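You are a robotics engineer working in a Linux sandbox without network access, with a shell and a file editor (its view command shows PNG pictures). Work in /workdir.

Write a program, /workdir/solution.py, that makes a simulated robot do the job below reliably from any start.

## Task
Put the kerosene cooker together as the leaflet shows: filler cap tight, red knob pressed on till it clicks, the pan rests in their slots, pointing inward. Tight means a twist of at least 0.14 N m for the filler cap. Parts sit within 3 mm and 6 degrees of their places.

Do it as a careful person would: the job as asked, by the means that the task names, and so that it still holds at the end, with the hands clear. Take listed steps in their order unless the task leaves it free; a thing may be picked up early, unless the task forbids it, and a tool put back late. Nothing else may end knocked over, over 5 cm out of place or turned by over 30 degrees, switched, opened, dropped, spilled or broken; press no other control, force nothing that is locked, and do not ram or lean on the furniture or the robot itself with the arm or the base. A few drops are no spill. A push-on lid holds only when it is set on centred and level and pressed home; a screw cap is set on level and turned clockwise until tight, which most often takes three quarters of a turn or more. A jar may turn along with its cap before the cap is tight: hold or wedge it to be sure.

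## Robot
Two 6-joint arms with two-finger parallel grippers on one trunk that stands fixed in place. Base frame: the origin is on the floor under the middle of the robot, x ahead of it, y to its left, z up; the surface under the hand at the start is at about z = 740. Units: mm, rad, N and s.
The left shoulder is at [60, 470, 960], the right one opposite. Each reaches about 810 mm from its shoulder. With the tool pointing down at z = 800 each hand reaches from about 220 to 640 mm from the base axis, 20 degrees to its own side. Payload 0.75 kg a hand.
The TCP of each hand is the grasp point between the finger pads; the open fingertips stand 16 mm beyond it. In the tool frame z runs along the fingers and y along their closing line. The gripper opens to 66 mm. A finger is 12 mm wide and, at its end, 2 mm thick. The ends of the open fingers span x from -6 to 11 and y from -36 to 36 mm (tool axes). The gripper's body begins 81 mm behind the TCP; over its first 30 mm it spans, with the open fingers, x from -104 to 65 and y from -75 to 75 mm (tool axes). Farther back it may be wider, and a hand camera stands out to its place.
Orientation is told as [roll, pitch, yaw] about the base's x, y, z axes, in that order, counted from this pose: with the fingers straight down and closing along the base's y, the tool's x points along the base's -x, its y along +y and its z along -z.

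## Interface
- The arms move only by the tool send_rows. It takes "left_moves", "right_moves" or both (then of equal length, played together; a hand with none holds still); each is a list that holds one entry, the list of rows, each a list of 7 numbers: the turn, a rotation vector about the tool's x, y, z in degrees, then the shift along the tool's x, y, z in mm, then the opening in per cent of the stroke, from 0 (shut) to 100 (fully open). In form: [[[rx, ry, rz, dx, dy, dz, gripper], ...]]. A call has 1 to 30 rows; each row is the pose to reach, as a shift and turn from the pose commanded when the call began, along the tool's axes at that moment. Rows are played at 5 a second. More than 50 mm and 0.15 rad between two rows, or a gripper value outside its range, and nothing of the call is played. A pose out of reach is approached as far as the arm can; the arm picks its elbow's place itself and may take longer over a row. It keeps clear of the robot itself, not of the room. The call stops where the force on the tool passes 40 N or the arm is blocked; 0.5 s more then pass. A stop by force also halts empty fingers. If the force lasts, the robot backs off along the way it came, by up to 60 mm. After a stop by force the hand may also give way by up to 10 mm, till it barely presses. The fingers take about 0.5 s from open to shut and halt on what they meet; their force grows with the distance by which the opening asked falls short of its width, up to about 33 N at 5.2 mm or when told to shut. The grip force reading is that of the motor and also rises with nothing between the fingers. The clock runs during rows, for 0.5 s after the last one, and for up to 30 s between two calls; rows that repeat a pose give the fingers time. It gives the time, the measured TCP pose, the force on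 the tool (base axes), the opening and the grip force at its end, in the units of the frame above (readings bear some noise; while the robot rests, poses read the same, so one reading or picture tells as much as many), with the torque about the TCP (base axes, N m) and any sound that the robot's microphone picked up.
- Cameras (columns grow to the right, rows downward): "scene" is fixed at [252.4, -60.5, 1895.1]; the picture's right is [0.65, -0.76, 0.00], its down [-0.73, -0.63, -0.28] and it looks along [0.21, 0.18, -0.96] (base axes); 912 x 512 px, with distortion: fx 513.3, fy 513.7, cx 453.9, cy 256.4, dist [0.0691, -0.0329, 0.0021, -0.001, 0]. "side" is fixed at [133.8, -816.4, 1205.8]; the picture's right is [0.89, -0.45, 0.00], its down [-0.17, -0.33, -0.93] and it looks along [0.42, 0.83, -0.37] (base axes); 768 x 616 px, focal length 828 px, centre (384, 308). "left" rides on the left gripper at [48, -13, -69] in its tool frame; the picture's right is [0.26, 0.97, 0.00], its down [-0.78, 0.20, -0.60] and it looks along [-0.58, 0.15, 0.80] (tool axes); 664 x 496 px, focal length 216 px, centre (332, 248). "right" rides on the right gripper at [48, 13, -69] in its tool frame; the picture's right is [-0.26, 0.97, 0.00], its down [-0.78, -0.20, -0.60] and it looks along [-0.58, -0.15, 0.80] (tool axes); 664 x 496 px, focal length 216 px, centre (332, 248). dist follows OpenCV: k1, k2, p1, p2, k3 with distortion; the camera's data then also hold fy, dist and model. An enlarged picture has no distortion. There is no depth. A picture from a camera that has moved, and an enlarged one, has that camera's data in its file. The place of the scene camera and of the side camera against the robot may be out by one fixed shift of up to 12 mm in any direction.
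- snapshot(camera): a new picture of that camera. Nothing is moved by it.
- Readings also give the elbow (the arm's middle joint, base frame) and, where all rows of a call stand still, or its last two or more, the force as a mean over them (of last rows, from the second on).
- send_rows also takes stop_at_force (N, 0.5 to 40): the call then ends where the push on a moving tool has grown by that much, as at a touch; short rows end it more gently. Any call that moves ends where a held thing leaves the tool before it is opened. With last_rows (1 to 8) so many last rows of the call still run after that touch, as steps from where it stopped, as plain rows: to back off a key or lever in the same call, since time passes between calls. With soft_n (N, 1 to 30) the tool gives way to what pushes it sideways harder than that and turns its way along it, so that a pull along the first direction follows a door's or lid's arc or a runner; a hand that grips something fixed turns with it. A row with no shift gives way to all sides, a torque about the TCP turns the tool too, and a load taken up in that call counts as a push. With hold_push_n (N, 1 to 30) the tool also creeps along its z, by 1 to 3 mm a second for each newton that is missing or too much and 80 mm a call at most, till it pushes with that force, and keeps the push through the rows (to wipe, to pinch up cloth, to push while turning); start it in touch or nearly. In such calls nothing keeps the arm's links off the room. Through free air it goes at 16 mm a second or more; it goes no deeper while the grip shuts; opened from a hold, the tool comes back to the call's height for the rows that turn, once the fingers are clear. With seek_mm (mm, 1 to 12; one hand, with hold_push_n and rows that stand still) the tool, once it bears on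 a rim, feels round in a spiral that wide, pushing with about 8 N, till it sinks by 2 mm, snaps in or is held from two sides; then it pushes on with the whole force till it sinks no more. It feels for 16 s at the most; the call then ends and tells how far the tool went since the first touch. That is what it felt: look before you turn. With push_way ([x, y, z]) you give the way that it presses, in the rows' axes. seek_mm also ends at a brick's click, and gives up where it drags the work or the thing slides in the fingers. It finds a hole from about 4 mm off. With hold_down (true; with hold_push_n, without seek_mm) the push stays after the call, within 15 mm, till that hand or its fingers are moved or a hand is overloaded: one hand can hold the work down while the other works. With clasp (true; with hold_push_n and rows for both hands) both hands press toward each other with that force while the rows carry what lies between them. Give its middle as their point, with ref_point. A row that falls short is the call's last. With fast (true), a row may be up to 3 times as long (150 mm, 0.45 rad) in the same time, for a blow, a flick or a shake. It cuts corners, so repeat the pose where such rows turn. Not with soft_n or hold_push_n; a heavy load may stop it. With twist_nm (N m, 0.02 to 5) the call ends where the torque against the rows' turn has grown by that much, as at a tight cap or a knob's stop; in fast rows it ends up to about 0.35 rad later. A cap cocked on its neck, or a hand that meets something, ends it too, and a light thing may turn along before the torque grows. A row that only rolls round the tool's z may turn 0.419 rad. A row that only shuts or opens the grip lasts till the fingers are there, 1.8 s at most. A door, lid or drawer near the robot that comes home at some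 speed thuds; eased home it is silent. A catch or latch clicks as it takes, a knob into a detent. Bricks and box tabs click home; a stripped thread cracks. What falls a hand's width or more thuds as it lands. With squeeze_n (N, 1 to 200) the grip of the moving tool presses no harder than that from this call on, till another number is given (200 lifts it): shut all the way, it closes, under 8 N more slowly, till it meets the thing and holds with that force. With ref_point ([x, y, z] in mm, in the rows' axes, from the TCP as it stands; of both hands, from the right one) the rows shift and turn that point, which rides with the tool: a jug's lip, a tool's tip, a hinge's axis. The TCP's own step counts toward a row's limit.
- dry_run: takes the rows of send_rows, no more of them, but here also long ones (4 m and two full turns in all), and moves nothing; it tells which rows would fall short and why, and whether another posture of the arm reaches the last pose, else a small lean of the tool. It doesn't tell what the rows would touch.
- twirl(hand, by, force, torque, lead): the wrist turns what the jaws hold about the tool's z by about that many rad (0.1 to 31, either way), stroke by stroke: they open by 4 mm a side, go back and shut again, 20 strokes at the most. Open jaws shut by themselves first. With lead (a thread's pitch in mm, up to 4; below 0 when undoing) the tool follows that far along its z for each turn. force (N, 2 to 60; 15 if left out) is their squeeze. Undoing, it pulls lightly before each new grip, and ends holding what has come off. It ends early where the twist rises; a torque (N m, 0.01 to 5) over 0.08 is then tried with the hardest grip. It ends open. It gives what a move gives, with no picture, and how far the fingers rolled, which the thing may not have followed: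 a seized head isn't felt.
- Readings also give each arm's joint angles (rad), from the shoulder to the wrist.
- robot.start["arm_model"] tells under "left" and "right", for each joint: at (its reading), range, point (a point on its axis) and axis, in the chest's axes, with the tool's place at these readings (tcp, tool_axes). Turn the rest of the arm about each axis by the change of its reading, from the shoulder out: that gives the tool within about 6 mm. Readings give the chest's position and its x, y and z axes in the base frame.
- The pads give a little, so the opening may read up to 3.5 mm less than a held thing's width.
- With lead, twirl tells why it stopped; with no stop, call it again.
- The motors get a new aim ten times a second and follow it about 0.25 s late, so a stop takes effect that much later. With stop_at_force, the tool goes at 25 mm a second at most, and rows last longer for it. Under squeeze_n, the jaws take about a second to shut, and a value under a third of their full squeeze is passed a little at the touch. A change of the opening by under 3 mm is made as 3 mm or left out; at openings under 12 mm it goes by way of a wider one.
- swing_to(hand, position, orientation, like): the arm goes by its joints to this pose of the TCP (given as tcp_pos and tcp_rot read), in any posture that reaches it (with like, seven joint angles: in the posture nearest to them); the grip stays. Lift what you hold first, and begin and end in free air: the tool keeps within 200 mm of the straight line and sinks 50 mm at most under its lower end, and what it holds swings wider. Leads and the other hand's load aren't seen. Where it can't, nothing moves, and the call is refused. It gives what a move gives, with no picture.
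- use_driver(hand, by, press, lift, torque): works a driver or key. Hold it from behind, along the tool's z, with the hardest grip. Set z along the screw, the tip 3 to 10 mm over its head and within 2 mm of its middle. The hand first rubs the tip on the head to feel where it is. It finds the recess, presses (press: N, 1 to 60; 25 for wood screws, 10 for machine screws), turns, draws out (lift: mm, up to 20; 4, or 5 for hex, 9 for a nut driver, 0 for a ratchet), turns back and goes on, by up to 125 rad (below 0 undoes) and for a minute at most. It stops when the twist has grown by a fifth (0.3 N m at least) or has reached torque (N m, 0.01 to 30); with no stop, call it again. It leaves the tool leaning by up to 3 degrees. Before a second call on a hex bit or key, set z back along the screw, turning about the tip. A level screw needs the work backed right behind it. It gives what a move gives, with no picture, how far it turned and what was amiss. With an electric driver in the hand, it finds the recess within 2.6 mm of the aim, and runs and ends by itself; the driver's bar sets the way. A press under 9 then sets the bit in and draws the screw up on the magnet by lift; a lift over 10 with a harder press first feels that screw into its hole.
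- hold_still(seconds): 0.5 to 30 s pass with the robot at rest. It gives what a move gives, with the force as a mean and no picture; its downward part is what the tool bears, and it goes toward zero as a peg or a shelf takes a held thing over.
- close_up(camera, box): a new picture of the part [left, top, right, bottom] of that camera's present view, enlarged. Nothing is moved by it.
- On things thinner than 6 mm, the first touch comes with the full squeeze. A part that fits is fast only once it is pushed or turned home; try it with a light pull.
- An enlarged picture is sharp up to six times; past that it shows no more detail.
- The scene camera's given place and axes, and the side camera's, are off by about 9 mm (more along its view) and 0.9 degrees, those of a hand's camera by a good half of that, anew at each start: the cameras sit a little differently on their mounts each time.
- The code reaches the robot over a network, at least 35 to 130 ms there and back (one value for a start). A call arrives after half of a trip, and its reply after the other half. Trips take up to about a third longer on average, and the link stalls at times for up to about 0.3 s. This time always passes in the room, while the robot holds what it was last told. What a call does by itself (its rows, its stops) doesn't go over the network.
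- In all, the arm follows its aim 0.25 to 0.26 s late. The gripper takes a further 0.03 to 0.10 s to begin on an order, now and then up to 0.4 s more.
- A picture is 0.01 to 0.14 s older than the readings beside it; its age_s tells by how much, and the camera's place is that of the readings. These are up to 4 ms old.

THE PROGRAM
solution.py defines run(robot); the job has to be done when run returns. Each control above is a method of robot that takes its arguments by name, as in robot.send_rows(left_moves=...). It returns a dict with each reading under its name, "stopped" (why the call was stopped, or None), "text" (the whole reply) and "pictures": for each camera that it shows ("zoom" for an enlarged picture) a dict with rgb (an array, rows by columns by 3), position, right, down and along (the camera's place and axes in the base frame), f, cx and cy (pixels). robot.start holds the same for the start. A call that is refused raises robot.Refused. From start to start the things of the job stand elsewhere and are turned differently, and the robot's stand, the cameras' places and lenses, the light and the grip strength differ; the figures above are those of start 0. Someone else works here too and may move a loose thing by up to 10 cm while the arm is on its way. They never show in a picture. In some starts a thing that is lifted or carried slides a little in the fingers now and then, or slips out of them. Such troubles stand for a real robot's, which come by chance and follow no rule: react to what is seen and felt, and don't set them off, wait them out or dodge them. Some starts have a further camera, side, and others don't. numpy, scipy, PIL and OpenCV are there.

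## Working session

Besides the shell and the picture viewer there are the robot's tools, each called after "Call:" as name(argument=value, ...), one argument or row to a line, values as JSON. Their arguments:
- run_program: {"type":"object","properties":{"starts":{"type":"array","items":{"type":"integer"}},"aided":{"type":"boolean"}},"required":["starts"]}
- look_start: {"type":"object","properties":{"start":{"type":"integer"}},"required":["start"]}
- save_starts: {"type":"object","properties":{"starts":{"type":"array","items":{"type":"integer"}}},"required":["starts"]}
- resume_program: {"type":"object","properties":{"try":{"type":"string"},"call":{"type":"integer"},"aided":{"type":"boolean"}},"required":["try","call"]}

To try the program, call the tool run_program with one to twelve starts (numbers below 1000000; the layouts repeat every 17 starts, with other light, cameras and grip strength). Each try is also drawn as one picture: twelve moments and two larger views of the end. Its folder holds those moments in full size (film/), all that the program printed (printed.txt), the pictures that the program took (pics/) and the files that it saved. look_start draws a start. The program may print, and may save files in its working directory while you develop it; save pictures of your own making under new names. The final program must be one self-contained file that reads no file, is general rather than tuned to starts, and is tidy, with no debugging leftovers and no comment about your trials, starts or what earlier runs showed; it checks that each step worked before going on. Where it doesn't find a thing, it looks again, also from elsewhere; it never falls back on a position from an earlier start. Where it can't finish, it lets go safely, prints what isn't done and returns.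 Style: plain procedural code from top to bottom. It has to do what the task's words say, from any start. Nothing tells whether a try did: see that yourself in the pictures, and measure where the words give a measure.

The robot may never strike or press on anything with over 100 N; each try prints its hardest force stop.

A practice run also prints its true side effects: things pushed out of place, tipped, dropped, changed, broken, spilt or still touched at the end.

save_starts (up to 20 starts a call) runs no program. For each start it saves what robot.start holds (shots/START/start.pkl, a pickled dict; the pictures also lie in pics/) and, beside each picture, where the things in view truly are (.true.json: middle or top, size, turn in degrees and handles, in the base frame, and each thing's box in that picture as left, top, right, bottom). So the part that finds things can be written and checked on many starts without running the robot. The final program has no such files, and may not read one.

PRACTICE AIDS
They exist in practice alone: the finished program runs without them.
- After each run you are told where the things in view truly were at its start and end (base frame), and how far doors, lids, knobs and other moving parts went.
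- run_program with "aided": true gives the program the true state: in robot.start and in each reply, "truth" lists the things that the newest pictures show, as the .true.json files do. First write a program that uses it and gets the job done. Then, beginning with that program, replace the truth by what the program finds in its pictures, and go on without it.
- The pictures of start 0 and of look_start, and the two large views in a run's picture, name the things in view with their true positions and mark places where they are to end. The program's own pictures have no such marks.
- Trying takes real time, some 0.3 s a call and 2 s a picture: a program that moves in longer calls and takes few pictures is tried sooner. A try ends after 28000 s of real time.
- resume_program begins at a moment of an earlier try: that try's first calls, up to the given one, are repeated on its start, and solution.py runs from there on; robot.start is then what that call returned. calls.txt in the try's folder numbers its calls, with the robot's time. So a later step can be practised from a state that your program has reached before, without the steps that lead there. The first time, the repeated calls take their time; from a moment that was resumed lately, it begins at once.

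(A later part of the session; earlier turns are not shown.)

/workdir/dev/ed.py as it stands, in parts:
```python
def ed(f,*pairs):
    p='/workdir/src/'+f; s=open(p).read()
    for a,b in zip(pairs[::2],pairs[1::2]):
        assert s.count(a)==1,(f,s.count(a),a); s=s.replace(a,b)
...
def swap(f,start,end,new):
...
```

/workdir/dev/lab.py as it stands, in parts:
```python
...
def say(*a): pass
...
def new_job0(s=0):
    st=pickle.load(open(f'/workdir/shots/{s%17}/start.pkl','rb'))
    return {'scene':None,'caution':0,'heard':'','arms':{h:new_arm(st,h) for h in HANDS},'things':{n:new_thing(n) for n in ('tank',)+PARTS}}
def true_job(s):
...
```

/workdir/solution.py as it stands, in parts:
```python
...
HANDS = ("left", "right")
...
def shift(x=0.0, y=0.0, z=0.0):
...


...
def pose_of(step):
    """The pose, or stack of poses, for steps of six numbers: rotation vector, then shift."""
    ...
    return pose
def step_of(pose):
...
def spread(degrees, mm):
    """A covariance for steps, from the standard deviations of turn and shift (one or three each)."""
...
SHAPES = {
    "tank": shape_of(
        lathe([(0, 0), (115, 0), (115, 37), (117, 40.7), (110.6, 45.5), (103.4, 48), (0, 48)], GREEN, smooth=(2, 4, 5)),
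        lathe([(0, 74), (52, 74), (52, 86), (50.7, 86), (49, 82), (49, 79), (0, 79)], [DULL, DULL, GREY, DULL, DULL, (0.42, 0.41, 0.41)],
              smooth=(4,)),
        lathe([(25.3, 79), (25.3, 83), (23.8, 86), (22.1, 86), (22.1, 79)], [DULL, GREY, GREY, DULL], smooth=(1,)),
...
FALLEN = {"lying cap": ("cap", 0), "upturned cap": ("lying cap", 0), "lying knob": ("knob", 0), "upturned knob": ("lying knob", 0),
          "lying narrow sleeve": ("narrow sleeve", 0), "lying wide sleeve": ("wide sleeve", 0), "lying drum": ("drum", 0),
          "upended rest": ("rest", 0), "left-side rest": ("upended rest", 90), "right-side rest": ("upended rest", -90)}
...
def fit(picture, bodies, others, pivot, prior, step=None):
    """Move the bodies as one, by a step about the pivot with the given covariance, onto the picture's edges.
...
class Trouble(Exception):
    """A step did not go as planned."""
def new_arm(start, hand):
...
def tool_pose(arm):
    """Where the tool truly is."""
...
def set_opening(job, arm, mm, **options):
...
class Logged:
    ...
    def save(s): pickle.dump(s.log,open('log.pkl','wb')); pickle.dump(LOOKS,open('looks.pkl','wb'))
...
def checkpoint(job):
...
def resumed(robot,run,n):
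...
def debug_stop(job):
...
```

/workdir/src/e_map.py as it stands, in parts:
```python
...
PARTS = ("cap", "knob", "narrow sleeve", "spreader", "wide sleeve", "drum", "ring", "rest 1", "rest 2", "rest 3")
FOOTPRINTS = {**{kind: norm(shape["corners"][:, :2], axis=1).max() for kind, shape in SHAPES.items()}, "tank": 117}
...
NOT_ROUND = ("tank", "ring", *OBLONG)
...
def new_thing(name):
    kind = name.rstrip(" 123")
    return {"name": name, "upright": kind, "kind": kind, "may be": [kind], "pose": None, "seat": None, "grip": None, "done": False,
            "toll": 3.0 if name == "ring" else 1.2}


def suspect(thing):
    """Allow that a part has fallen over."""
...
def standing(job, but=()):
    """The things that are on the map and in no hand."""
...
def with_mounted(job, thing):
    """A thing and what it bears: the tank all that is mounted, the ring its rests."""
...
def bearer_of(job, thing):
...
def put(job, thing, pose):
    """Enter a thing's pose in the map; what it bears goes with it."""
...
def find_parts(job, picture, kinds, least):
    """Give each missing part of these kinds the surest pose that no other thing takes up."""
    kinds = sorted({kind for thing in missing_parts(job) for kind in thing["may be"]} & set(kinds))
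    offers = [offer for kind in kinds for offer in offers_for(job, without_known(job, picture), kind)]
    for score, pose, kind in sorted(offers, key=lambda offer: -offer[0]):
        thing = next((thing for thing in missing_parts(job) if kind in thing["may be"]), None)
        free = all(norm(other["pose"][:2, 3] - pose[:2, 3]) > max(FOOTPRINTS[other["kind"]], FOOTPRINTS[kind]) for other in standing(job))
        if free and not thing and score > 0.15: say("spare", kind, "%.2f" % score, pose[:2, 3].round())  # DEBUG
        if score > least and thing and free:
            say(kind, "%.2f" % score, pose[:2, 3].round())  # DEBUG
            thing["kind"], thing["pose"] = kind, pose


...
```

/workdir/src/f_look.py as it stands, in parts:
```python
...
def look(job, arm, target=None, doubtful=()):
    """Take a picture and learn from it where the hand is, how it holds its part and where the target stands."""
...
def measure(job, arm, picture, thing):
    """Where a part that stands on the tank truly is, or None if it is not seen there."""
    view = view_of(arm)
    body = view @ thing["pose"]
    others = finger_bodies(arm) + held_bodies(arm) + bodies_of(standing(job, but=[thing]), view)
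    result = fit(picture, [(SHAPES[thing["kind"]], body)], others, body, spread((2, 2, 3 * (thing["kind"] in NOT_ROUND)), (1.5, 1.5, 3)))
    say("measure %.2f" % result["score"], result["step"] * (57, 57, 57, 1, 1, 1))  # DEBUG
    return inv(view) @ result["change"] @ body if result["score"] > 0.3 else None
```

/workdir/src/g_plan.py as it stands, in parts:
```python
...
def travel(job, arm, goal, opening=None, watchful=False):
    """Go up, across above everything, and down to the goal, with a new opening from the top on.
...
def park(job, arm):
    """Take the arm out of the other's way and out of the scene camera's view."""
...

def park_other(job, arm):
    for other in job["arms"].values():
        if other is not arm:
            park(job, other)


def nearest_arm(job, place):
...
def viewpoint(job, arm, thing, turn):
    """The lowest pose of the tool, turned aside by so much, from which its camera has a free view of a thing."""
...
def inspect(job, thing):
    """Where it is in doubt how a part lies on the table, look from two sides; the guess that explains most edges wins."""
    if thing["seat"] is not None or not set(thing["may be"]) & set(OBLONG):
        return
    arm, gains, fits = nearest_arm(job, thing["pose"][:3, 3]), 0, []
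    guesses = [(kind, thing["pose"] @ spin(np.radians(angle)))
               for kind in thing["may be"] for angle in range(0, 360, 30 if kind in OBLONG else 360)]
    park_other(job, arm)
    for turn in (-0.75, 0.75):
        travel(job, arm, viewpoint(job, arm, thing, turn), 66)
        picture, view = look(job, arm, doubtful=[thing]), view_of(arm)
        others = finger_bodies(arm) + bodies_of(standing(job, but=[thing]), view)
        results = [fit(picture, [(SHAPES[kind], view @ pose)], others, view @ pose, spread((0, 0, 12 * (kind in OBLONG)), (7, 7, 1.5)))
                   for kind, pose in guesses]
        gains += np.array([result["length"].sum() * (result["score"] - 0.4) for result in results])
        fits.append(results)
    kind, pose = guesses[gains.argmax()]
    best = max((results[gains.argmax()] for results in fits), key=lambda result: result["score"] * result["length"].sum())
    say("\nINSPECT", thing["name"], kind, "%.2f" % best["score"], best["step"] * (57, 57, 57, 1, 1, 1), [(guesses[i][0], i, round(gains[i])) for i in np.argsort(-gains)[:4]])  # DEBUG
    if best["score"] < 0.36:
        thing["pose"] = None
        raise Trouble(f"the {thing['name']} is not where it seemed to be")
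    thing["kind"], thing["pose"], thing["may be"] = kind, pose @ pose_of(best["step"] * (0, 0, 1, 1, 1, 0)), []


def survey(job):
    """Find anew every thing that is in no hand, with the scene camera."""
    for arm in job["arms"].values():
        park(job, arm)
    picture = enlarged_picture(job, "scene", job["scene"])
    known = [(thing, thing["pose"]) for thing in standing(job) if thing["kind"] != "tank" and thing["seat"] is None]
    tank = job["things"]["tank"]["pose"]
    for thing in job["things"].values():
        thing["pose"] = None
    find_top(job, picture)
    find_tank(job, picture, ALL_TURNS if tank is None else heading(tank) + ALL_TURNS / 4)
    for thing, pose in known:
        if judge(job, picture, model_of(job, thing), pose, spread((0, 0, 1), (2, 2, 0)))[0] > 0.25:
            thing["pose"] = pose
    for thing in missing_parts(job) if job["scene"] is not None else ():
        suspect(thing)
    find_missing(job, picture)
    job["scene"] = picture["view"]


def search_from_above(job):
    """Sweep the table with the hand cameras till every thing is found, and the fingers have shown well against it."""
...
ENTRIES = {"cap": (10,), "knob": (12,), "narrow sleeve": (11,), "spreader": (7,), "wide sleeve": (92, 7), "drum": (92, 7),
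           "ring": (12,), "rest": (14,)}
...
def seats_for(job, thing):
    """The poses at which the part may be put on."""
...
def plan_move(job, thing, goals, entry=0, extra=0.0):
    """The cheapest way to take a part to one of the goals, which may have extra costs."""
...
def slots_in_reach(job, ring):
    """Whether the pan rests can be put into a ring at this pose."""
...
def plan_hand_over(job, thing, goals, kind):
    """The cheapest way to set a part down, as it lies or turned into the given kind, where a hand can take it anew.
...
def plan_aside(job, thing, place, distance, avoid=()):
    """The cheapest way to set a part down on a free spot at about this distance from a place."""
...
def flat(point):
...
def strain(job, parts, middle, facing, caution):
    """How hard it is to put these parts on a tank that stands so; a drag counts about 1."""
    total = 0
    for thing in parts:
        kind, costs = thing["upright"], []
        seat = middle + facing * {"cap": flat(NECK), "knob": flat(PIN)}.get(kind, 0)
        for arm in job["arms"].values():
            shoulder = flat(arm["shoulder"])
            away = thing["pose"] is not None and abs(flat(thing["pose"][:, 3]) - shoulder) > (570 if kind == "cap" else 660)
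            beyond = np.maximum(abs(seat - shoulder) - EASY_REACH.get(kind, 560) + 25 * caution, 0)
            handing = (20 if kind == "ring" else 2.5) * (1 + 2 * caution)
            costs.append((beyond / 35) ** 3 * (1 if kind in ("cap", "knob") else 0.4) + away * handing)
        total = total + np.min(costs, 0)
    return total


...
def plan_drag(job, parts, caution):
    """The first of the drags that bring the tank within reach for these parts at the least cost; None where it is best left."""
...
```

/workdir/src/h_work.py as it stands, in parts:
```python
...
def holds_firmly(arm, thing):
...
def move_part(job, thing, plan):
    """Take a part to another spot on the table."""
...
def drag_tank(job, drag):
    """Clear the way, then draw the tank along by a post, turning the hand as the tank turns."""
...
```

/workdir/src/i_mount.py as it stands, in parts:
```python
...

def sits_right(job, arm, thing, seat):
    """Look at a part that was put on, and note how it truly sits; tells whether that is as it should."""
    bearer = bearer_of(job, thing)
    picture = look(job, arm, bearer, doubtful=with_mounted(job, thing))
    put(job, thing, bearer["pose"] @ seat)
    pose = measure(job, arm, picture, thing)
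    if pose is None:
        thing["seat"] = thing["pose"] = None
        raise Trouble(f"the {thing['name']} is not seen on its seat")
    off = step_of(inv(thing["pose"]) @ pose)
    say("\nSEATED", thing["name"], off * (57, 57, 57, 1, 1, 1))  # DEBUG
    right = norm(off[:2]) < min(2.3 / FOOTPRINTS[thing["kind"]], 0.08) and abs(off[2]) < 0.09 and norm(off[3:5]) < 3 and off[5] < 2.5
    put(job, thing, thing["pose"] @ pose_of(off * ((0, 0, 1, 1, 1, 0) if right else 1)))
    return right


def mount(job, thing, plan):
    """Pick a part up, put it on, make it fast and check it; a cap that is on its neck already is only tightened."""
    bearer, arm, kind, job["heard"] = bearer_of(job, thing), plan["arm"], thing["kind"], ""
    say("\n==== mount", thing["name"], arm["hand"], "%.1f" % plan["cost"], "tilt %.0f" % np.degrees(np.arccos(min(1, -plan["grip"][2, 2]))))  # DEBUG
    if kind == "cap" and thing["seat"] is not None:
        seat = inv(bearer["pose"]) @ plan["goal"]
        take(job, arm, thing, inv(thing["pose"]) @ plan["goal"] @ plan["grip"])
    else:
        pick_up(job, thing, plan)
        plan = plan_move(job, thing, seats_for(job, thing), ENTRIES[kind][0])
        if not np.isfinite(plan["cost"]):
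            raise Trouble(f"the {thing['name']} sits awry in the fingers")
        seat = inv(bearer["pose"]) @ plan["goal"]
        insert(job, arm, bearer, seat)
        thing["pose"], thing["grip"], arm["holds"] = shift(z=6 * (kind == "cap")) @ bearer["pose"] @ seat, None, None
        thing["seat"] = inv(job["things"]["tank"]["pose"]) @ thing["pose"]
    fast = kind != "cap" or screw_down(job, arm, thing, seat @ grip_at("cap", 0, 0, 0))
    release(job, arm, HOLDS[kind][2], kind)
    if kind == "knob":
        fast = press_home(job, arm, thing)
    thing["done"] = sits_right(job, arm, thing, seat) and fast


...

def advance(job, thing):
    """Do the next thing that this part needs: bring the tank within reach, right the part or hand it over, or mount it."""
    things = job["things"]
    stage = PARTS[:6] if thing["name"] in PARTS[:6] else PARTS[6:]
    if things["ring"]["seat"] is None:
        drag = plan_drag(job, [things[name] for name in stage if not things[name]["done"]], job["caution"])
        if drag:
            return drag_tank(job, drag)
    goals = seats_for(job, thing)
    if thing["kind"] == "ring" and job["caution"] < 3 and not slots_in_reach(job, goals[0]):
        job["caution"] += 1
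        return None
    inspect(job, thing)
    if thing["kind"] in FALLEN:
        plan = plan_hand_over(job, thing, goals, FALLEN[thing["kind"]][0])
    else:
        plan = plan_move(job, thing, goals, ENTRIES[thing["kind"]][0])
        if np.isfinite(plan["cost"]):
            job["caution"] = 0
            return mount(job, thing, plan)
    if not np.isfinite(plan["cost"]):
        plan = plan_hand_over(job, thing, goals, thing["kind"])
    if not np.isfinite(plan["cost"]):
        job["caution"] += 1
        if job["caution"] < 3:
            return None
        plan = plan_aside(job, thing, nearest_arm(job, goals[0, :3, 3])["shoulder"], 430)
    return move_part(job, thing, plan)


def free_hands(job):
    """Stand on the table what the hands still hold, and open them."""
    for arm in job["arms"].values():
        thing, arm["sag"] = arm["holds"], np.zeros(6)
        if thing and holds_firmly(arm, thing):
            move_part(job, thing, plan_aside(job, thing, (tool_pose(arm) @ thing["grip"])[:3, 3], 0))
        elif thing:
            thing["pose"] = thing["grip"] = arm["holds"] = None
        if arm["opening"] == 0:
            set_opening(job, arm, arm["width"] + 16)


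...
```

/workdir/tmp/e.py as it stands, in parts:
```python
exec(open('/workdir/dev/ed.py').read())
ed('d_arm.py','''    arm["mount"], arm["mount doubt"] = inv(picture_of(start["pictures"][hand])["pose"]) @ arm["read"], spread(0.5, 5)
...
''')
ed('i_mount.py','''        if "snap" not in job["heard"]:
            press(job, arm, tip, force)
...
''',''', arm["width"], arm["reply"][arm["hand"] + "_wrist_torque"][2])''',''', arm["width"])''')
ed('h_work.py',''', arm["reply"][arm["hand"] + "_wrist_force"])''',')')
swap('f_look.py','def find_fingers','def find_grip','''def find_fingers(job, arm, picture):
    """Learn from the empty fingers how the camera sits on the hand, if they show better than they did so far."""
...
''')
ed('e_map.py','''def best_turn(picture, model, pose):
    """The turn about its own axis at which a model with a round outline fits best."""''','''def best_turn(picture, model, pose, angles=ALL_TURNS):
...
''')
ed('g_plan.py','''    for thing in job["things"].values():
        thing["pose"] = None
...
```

View /workdir/tmp/m.png

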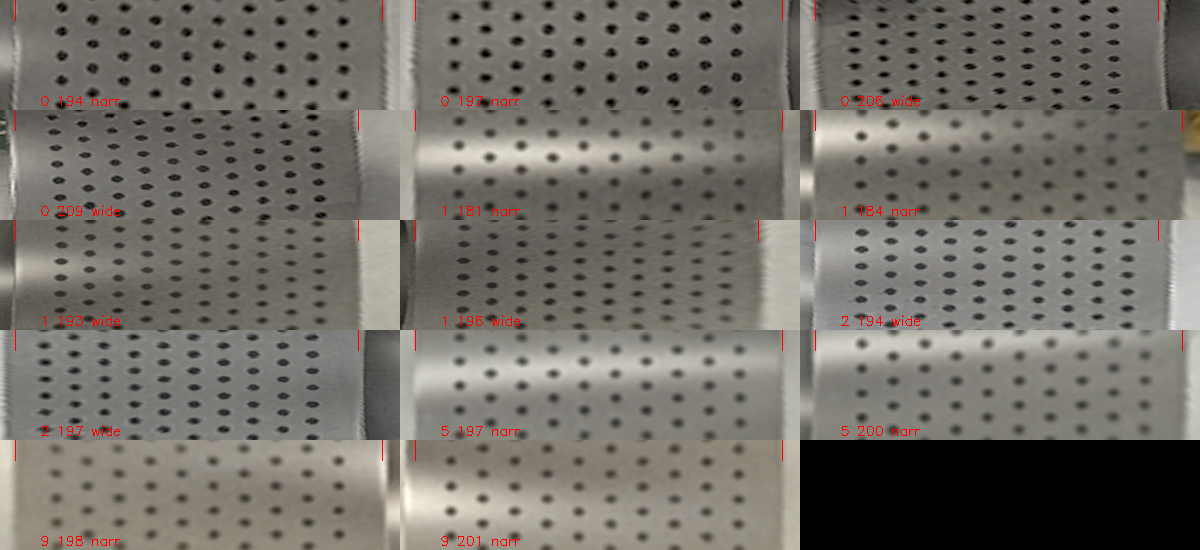

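```bash
cd /workdir; python3 - <<'E'
exec(open('/workdir/dev/ed.py').read())
ed('e_map.py',
'''            "toll": 3.0 if name == "ring" else 1.2}''','''            "toll": 3.0 if name == "ring" else 1.2, "patience": 32}''',
'''        if score > least and thing and free:
''','''        if score > least + 0.15 * any(norm(place - pose[:2, 3]) < 15 for place in job["false finds"]) and thing and free:
''')
ed('f_look.py',
'''    result = fit(picture, [(SHAPES[thing["kind"]], body)], others, body, spread((2, 2, 3 * (thing["kind"] in NOT_ROUND)), (1.5, 1.5, 3)))
    say("measure %.2f" % result["score"], result["step"] * (57, 57, 57, 1, 1, 1))  # DEBUG
    return inv(view) @ result["change"] @ body if result["score"] > 0.3 else None
''','''    prior = spread((2, 2, 3 * (thing["kind"] in NOT_ROUND)), (1.5, 1.5, 3))
    for looseness, least in ((1, 0.3), (16, 0.4)):
        result = fit(picture, [(SHAPES[thing["kind"]], body)], others, body, looseness * prior)
        say("measure %.2f %d" % (result["score"], result["length"].sum()), result["step"] * (57, 57, 57, 1, 1, 1))  # DEBUG
        if result["score"] > least:
            return inv(view) @ result["change"] @ body
    return None
''')
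ed('g_plan.py',
'''    if best["score"] < 0.36:
        thing["pose"] = None
''','''    if best["score"] < (0.36 if "sleeve" in kind else 0.5):
        job["false finds"].append(pose[:2, 3])
        thing["pose"] = None
''',
'''[(guesses[i][0], i, round(gains[i]))''','''[(guesses[i][0], int(i), round(gains[i]))''',
'''    """How hard it is to put these parts on a tank that stands so; a drag counts about 1."""
    total = 0
''','''    """How hard it is to put these parts on a tank that stands so; a drag counts about 1.

    With caution, the seats are to be nearer, and the tank is to leave more room round the first part.
    """
    total = caution * (parts[0]["seat"] is None) * np.maximum(250 - abs(middle - flat(parts[0]["pose"][:, 3])), 0) / 60
''')
swap('i_mount.py','def sits_right','def mount','''def sits_right(job, arm, thing, leeway=1.0):
    """Look at a part that was put on, and note how it truly sits; tells whether that is as it should."""
    picture = look(job, arm, bearer_of(job, thing), doubtful=with_mounted(job, thing))
    pose = measure(job, arm, picture, thing)
    if pose is None:
        for lost in with_mounted(job, thing):
            lost["seat"], lost["pose"], lost["done"] = None, None, False
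        return False
    off = step_of(inv(thing["pose"]) @ pose)
    say("\\nSEATED", thing["name"], leeway, off * (57, 57, 57, 1, 1, 1))  # DEBUG
    limits = leeway * np.array([min(2.3 / FOOTPRINTS[thing["kind"]], 0.08), 0.09, 3, 2.5])
    right = ((norm(off[:2]), abs(off[2]), norm(off[3:5]), off[5]) < limits).all()
    put(job, thing, thing["pose"] @ pose_of(off * ((0, 0, 1, 1, 1, 0) if right else 1)))
    return right


def seat_at(job, thing, pose):
    thing["kind"], thing["pose"], thing["seat"] = thing["upright"], pose, inv(job["things"]["tank"]["pose"]) @ pose


def still_sits(job, thing):
    """Go and look at a part on the cooker."""
    arm = nearest_arm(job, job["things"]["tank"]["pose"][:3, 3])
    park_other(job, arm)
    travel(job, arm, viewpoint(job, arm, thing, 0), 66)
    return sits_right(job, arm, thing, 1.5)


def review(job):
    """Check that the parts that sit loosely on the cooker have stayed in place; the spreader speaks for the sleeve under it."""
    things = job["things"]
    for name in PARTS[3 if things["spreader"]["done"] else 2:]:
        things[name]["done"] = things[name]["done"] and still_sits(job, things[name])


''')
ed('i_mount.py',
'''        thing["pose"], thing["grip"], arm["holds"] = shift(z=6 * (kind == "cap")) @ bearer["pose"] @ seat, None, None
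        thing["seat"] = inv(job["things"]["tank"]["pose"]) @ thing["pose"]
''','''        thing["grip"] = arm["holds"] = None
        seat_at(job, thing, shift(z=6 * (kind == "cap")) @ bearer["pose"] @ seat)
''',
'''    thing["done"] = sits_right(job, arm, thing, seat) and fast
''','''    seat_at(job, thing, bearer["pose"] @ seat)
    thing["done"] = sits_right(job, arm, thing) and fast
''')
swap('i_mount.py','def advance',None,'''def to_do(job):
    return [job["things"][name] for name in PARTS if not job["things"][name]["done"]]


def make_room(job, thing, seat):
    """Take a part nearer to the arm that serves its seat; if it is hemmed in, take a neighbour away."""
    place = thing["pose"][:3, 3]
    neighbours = [other for other in standing(job, but=[thing, job["things"]["tank"]])
                  if other["seat"] is None and norm(other["pose"][:3, 3] - place) < 130 + FOOTPRINTS[other["kind"]]]
    for other in [thing] + sorted(neighbours, key=lambda other: norm(other["pose"][:3, 3] - place) - FOOTPRINTS[other["kind"]]):
        inspect(job, other)
        plan = plan_aside(job, other, nearest_arm(job, seat[:3, 3])["shoulder"], 430, [(*place[:2], 110, 0)] * (other is not thing))
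        if np.isfinite(plan["cost"]):
            return move_part(job, other, plan)
    raise Trouble(f"the {thing['name']} cannot be reached")


def advance(job, thing):
    """Do the next thing that this part needs: uncover its seat, bring the tank within reach, right it, hand it over, or mount it."""
    things, number = job["things"], PARTS.index(thing["name"])
    for later in [things[name] for name in PARTS[:number:-1] if things[name]["seat"] is not None and thing["upright"] != "rest"]:
        later["done"] = False
        move_part(job, later, plan_aside(job, later, nearest_arm(job, later["pose"][:3, 3])["shoulder"], 430))
    if things["ring"]["seat"] is None:
        drag = plan_drag(job, [things[name] for name in PARTS[number:6 if number < 6 else None]], job["caution"])
        if drag:
            return drag_tank(job, drag)
    goals = seats_for(job, thing)
    if thing["kind"] == "ring" and job["caution"] < 3 and not slots_in_reach(job, goals[0]):
        job["caution"] += 1
        return None
    inspect(job, thing)
    if thing["kind"] in FALLEN:
        plan = plan_hand_over(job, thing, goals, FALLEN[thing["kind"]][0])
    else:
        plan = plan_move(job, thing, goals, ENTRIES[thing["kind"]][0])
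        if np.isfinite(plan["cost"]):
            job["caution"] = 0
            return mount(job, thing, plan)
    if not np.isfinite(plan["cost"]):
        plan = plan_hand_over(job, thing, goals, thing["kind"])
    if np.isfinite(plan["cost"]):
        return move_part(job, thing, plan)
    job["caution"] = min(job["caution"] + 1, 3)
    return make_room(job, thing, goals[0]) if job["caution"] == 3 else None


def free_hands(job):
    """Stand on the table what the hands still hold, and open them."""
    for arm in job["arms"].values():
        thing, arm["sag"] = arm["holds"], np.zeros(6)
        if thing and holds_firmly(arm, thing):
            move_part(job, thing, plan_aside(job, thing, (tool_pose(arm) @ thing["grip"])[:3, 3], 0))
        elif thing:
            thing["pose"] = thing["grip"] = arm["holds"] = None
        if arm["opening"] == 0:
            set_opening(job, arm, arm["width"] + 16)


def take_stock(job, thing):
    """Free the hands and find everything anew; if this part is nowhere on the table, it may have fallen onto its seat."""
    free_hands(job)
    survey(job)
    search_from_above(job)
    if job["things"]["tank"]["pose"] is None:
        raise Trouble("the tank is not to be found")
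    review(job)
    if thing["pose"] is None and thing is to_do(job)[0]:
        for seat in seats_for(job, thing)[:3 if thing["upright"] == "rest" else 1]:
            seat_at(job, thing, shift(z=6 * (thing["upright"] == "cap")) @ seat)
            thing["done"] = still_sits(job, thing) and thing["kind"] not in ("cap", "knob")
            if thing["pose"] is not None:
                return
        thing["patience"] -= 8
        raise Trouble(f"the {thing['name']} is not to be found")


def run(robot):
    robot = Logged(robot)  # DEBUG
    job = {"robot": robot, "scene": None, "heard": "", "caution": 0, "false finds": [],
           "arms": {hand: new_arm(robot.start, hand) for hand in HANDS}, "things": {name: new_thing(name) for name in ("tank",) + PARTS}}
    unsure = True
    if RESUME: job = resumed(robot, *RESUME)  # DEBUG
    while to_do(job) and to_do(job)[0]["patience"] > 0:
        thing = to_do(job)[0]
        thing["patience"] -= 1
        checkpoint(job); robot.save()  # DEBUG
        try:
            if unsure or thing["pose"] is None:
                take_stock(job, thing)
            else:
                advance(job, thing)
            unsure = False
            if not to_do(job):
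                review(job)
        except (Trouble, robot.Refused) as trouble:
            print(f"Setback with the {thing['name']}: {trouble}.")
            say("\\nTROUBLE", robot.n, trouble)  # DEBUG
            unsure = True
            suspect(thing)
            if debug_stop(job): return  # DEBUG
    for finish in (free_hands, park_arms):
        try:
            finish(job)
        except (Trouble, robot.Refused) as trouble:
            print(f"Setback at the end: {trouble}.")
    robot.save()  # DEBUG
    if to_do(job):
        print("Not done:", ", ".join(thing["name"] for thing in to_do(job)))
''')
ed('g_plan.py','''def park_other(job, arm):
    for other in job["arms"].values():
        if other is not arm:
            park(job, other)
''','''def park_arms(job, but=None):
    for arm in job["arms"].values():
        if arm is not but:
            park(job, arm)
''','''    park_other(job, arm)''','''    park_arms(job, but=arm)''',
'''    for arm in job["arms"].values():
        park(job, arm)
    picture = enlarged''','''    park_arms(job)
    picture = enlarged''')
ed('h_work.py','''    park_other(job, arm)''','''    park_arms(job, but=arm)''')
ed('i_mount.py','''    park_other(job, arm)''','''    park_arms(job, but=arm)''')
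E
sed -i "s/'caution':0,'heard':''/'caution':0,'false finds':[],'heard':''/" dev/lab.py
cat dev/t.py; cat tmp/simplan.py; dev/b.sh 7; python3 -m pyflakes solution.py 2>&1 | head
```

```text
# t.py RUN : one compact line per start
import sys,glob,re
for d in sorted(glob.glob('/workdir/runs/'+sys.argv[1]+'*'),key=lambda d:int(d.split('start')[1])):
    out=''
    try: text=open(d+'/said.txt',errors='ignore').read()
    except OSError: continue
    for l in text.split('\n'):
        w=l.split(' | ')[0].split()
        if l.startswith('CHECKPOINT'): out+=' @'+w[1]
        elif l.startswith('==== mount'): out+=' '+w[2][:4]+w[-4][0].upper()+(w[-1] if w[-1]!='0' else '')
        elif l.startswith('==== move'): out+=' mv-'+w[2][:4]
        elif l.startswith('==== drag'): out+=' drag'
        elif l.startswith('===='): out+=' '+'-'.join(w[1:3])
        elif l.startswith('above') and float(w[1])>3.6: out+='^'+w[1]
        elif l.startswith('TROUBLE'): out+=' [!'+' '.join(w[1:])[:330 if 'CRASH' in l else 75]+']'
    print(d[14:],out)
    sl=[float(x) for x in re.findall(r'slid (-?[\d.]+)',text)]; print('    slid>3:',[x for x in sl if x>3],open(d+'/printed.txt').read().strip().split('\n')[-1][:100])
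exec(open('/workdir/dev/lab.py').read())
import copy
EDGE={0:254,1:263,2:315,3:259,4:249,5:254,6:252,7:260,8:255,9:220,10:260,11:247,12:255,13:259,14:214,15:216,16:311}
def tilt(pl): return int(round(np.degrees(np.arccos(np.clip(-(pl['goal']@pl['grip'])[2,2],-1,1)))))
out=[]
def move_part(job,thing,plan):
    if not np.isfinite(plan['cost']): raise Trouble('no way '+thing['name'])
    thing['pose']=plan['goal']; out.append('mv %s %s%d'%(thing['name'],plan['arm']['hand'][0],tilt(plan)))
def drag_tank(job,drag):
    tank=job['things']['tank']
    way=np.vstack([columns_of([dict(tank,pose=pose)]) for pose in drag['passed']])
    for thing in drag['blockers']:
        plan=plan_aside(job,thing,nearest_shoulder(job,thing['pose'][:3,3]),430,way)
        if not np.isfinite(plan['cost']): thing['toll']+=6; out.append('toll '+thing['name']); return
        move_part(job,thing,plan)
    put(job,tank,drag['passed'][-1]); out.append('DRAG %s %d-> %s %d'%(drag['arm']['hand'][0],abs(drag['way']),tank['pose'][:2,3].round(),np.degrees(heading(tank['pose']))))
def mount(job,thing,plan):
    tank=job['things']['tank']
    thing['pose']=plan['goal']; thing['seat']=inv(tank['pose'])@plan['goal']; thing['done']=True
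    out.append('%s %s%d %.1f'%(thing['name'][:4],plan['arm']['hand'][0],tilt(plan),plan['cost']))
def sim(s):
    job=true_job(s); edge=EDGE[s]; out.clear()
    job['top']=ConvexHull([(edge,-640),(900,-640),(900,640),(edge,640)]).equations
    for n in range(40):
        thing=next((job['things'][name] for name in PARTS if not job['things'][name]['done']),None)
        if thing is None: break
        try: advance(job,thing)
        except Trouble as t: out.append('!!%s'%t)
    else: out.append('!!!!FAIL')
    return n
if __name__=='__main__':
    for s in map(int,sys.argv[1:]):
        t=time.time(); n=sim(s); print(s,'steps',n,'%.0fs'%(time.time()-t),' | '.join(out),flush=True)
python3.13: No module named pyflakes
```

```bash
cd /workdir && wc -l src/*.py && ls dev tmp | head -100
```

```text
   89 src/a_head.py
  134 src/b_shapes.py
  261 src/c_vision.py
  197 src/d_arm.py
  220 src/e_map.py
  100 src/f_look.py
  425 src/g_plan.py
  115 src/h_work.py
  236 src/i_mount.py
 1777 total
dev:
b.sh
base0.py
build.sh
bundle.py
ed.py
kin0.py
lab.py
logger.py
s.sh
shapes0.py
show.py
surv.py
t.py
v.sh
vis0.py
x1.py
x2.py
x3.py
x32.py
x33.py
x4.py
x5.py
x6.py
x7.py
x8.py

tmp:
X.pkl
a.txt
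a1.py
a10.py
a11.py
a12.py
a13.py
a2.py
a3.py
a4.py
a5.py
a6.py
a7.py
a8.py
a9.py
b.txt
b1.py
b2.py
b3.py
b4.py
b5.py
b6.py
b7.py
b8.py
box.py
d16.py
e.py
err.pkl
err2.pkl
fing.py
fing2.py
fing3.py
finger.pkl
j16.pkl
lag.npy
lag.py
lag2.py
lag3.py
lay.py
m.png
m1.png
mont.py
o1.txt
o2.txt
ov.py
ov0.png
ov1.png
ov10.png
ov11.png
ov2.png
ov3.png
ov4.png
ov5.png
ov6.png
ov7.png
ov8.png
ov9.png
p1.txt
p2.txt
q.py
ringcases.pkl
s0.png
s1.png
s2.png
s3.png
s5.png
s6.png
s9.png
sheet.py
simplan.py
sp1.txt
sp2.txt
```

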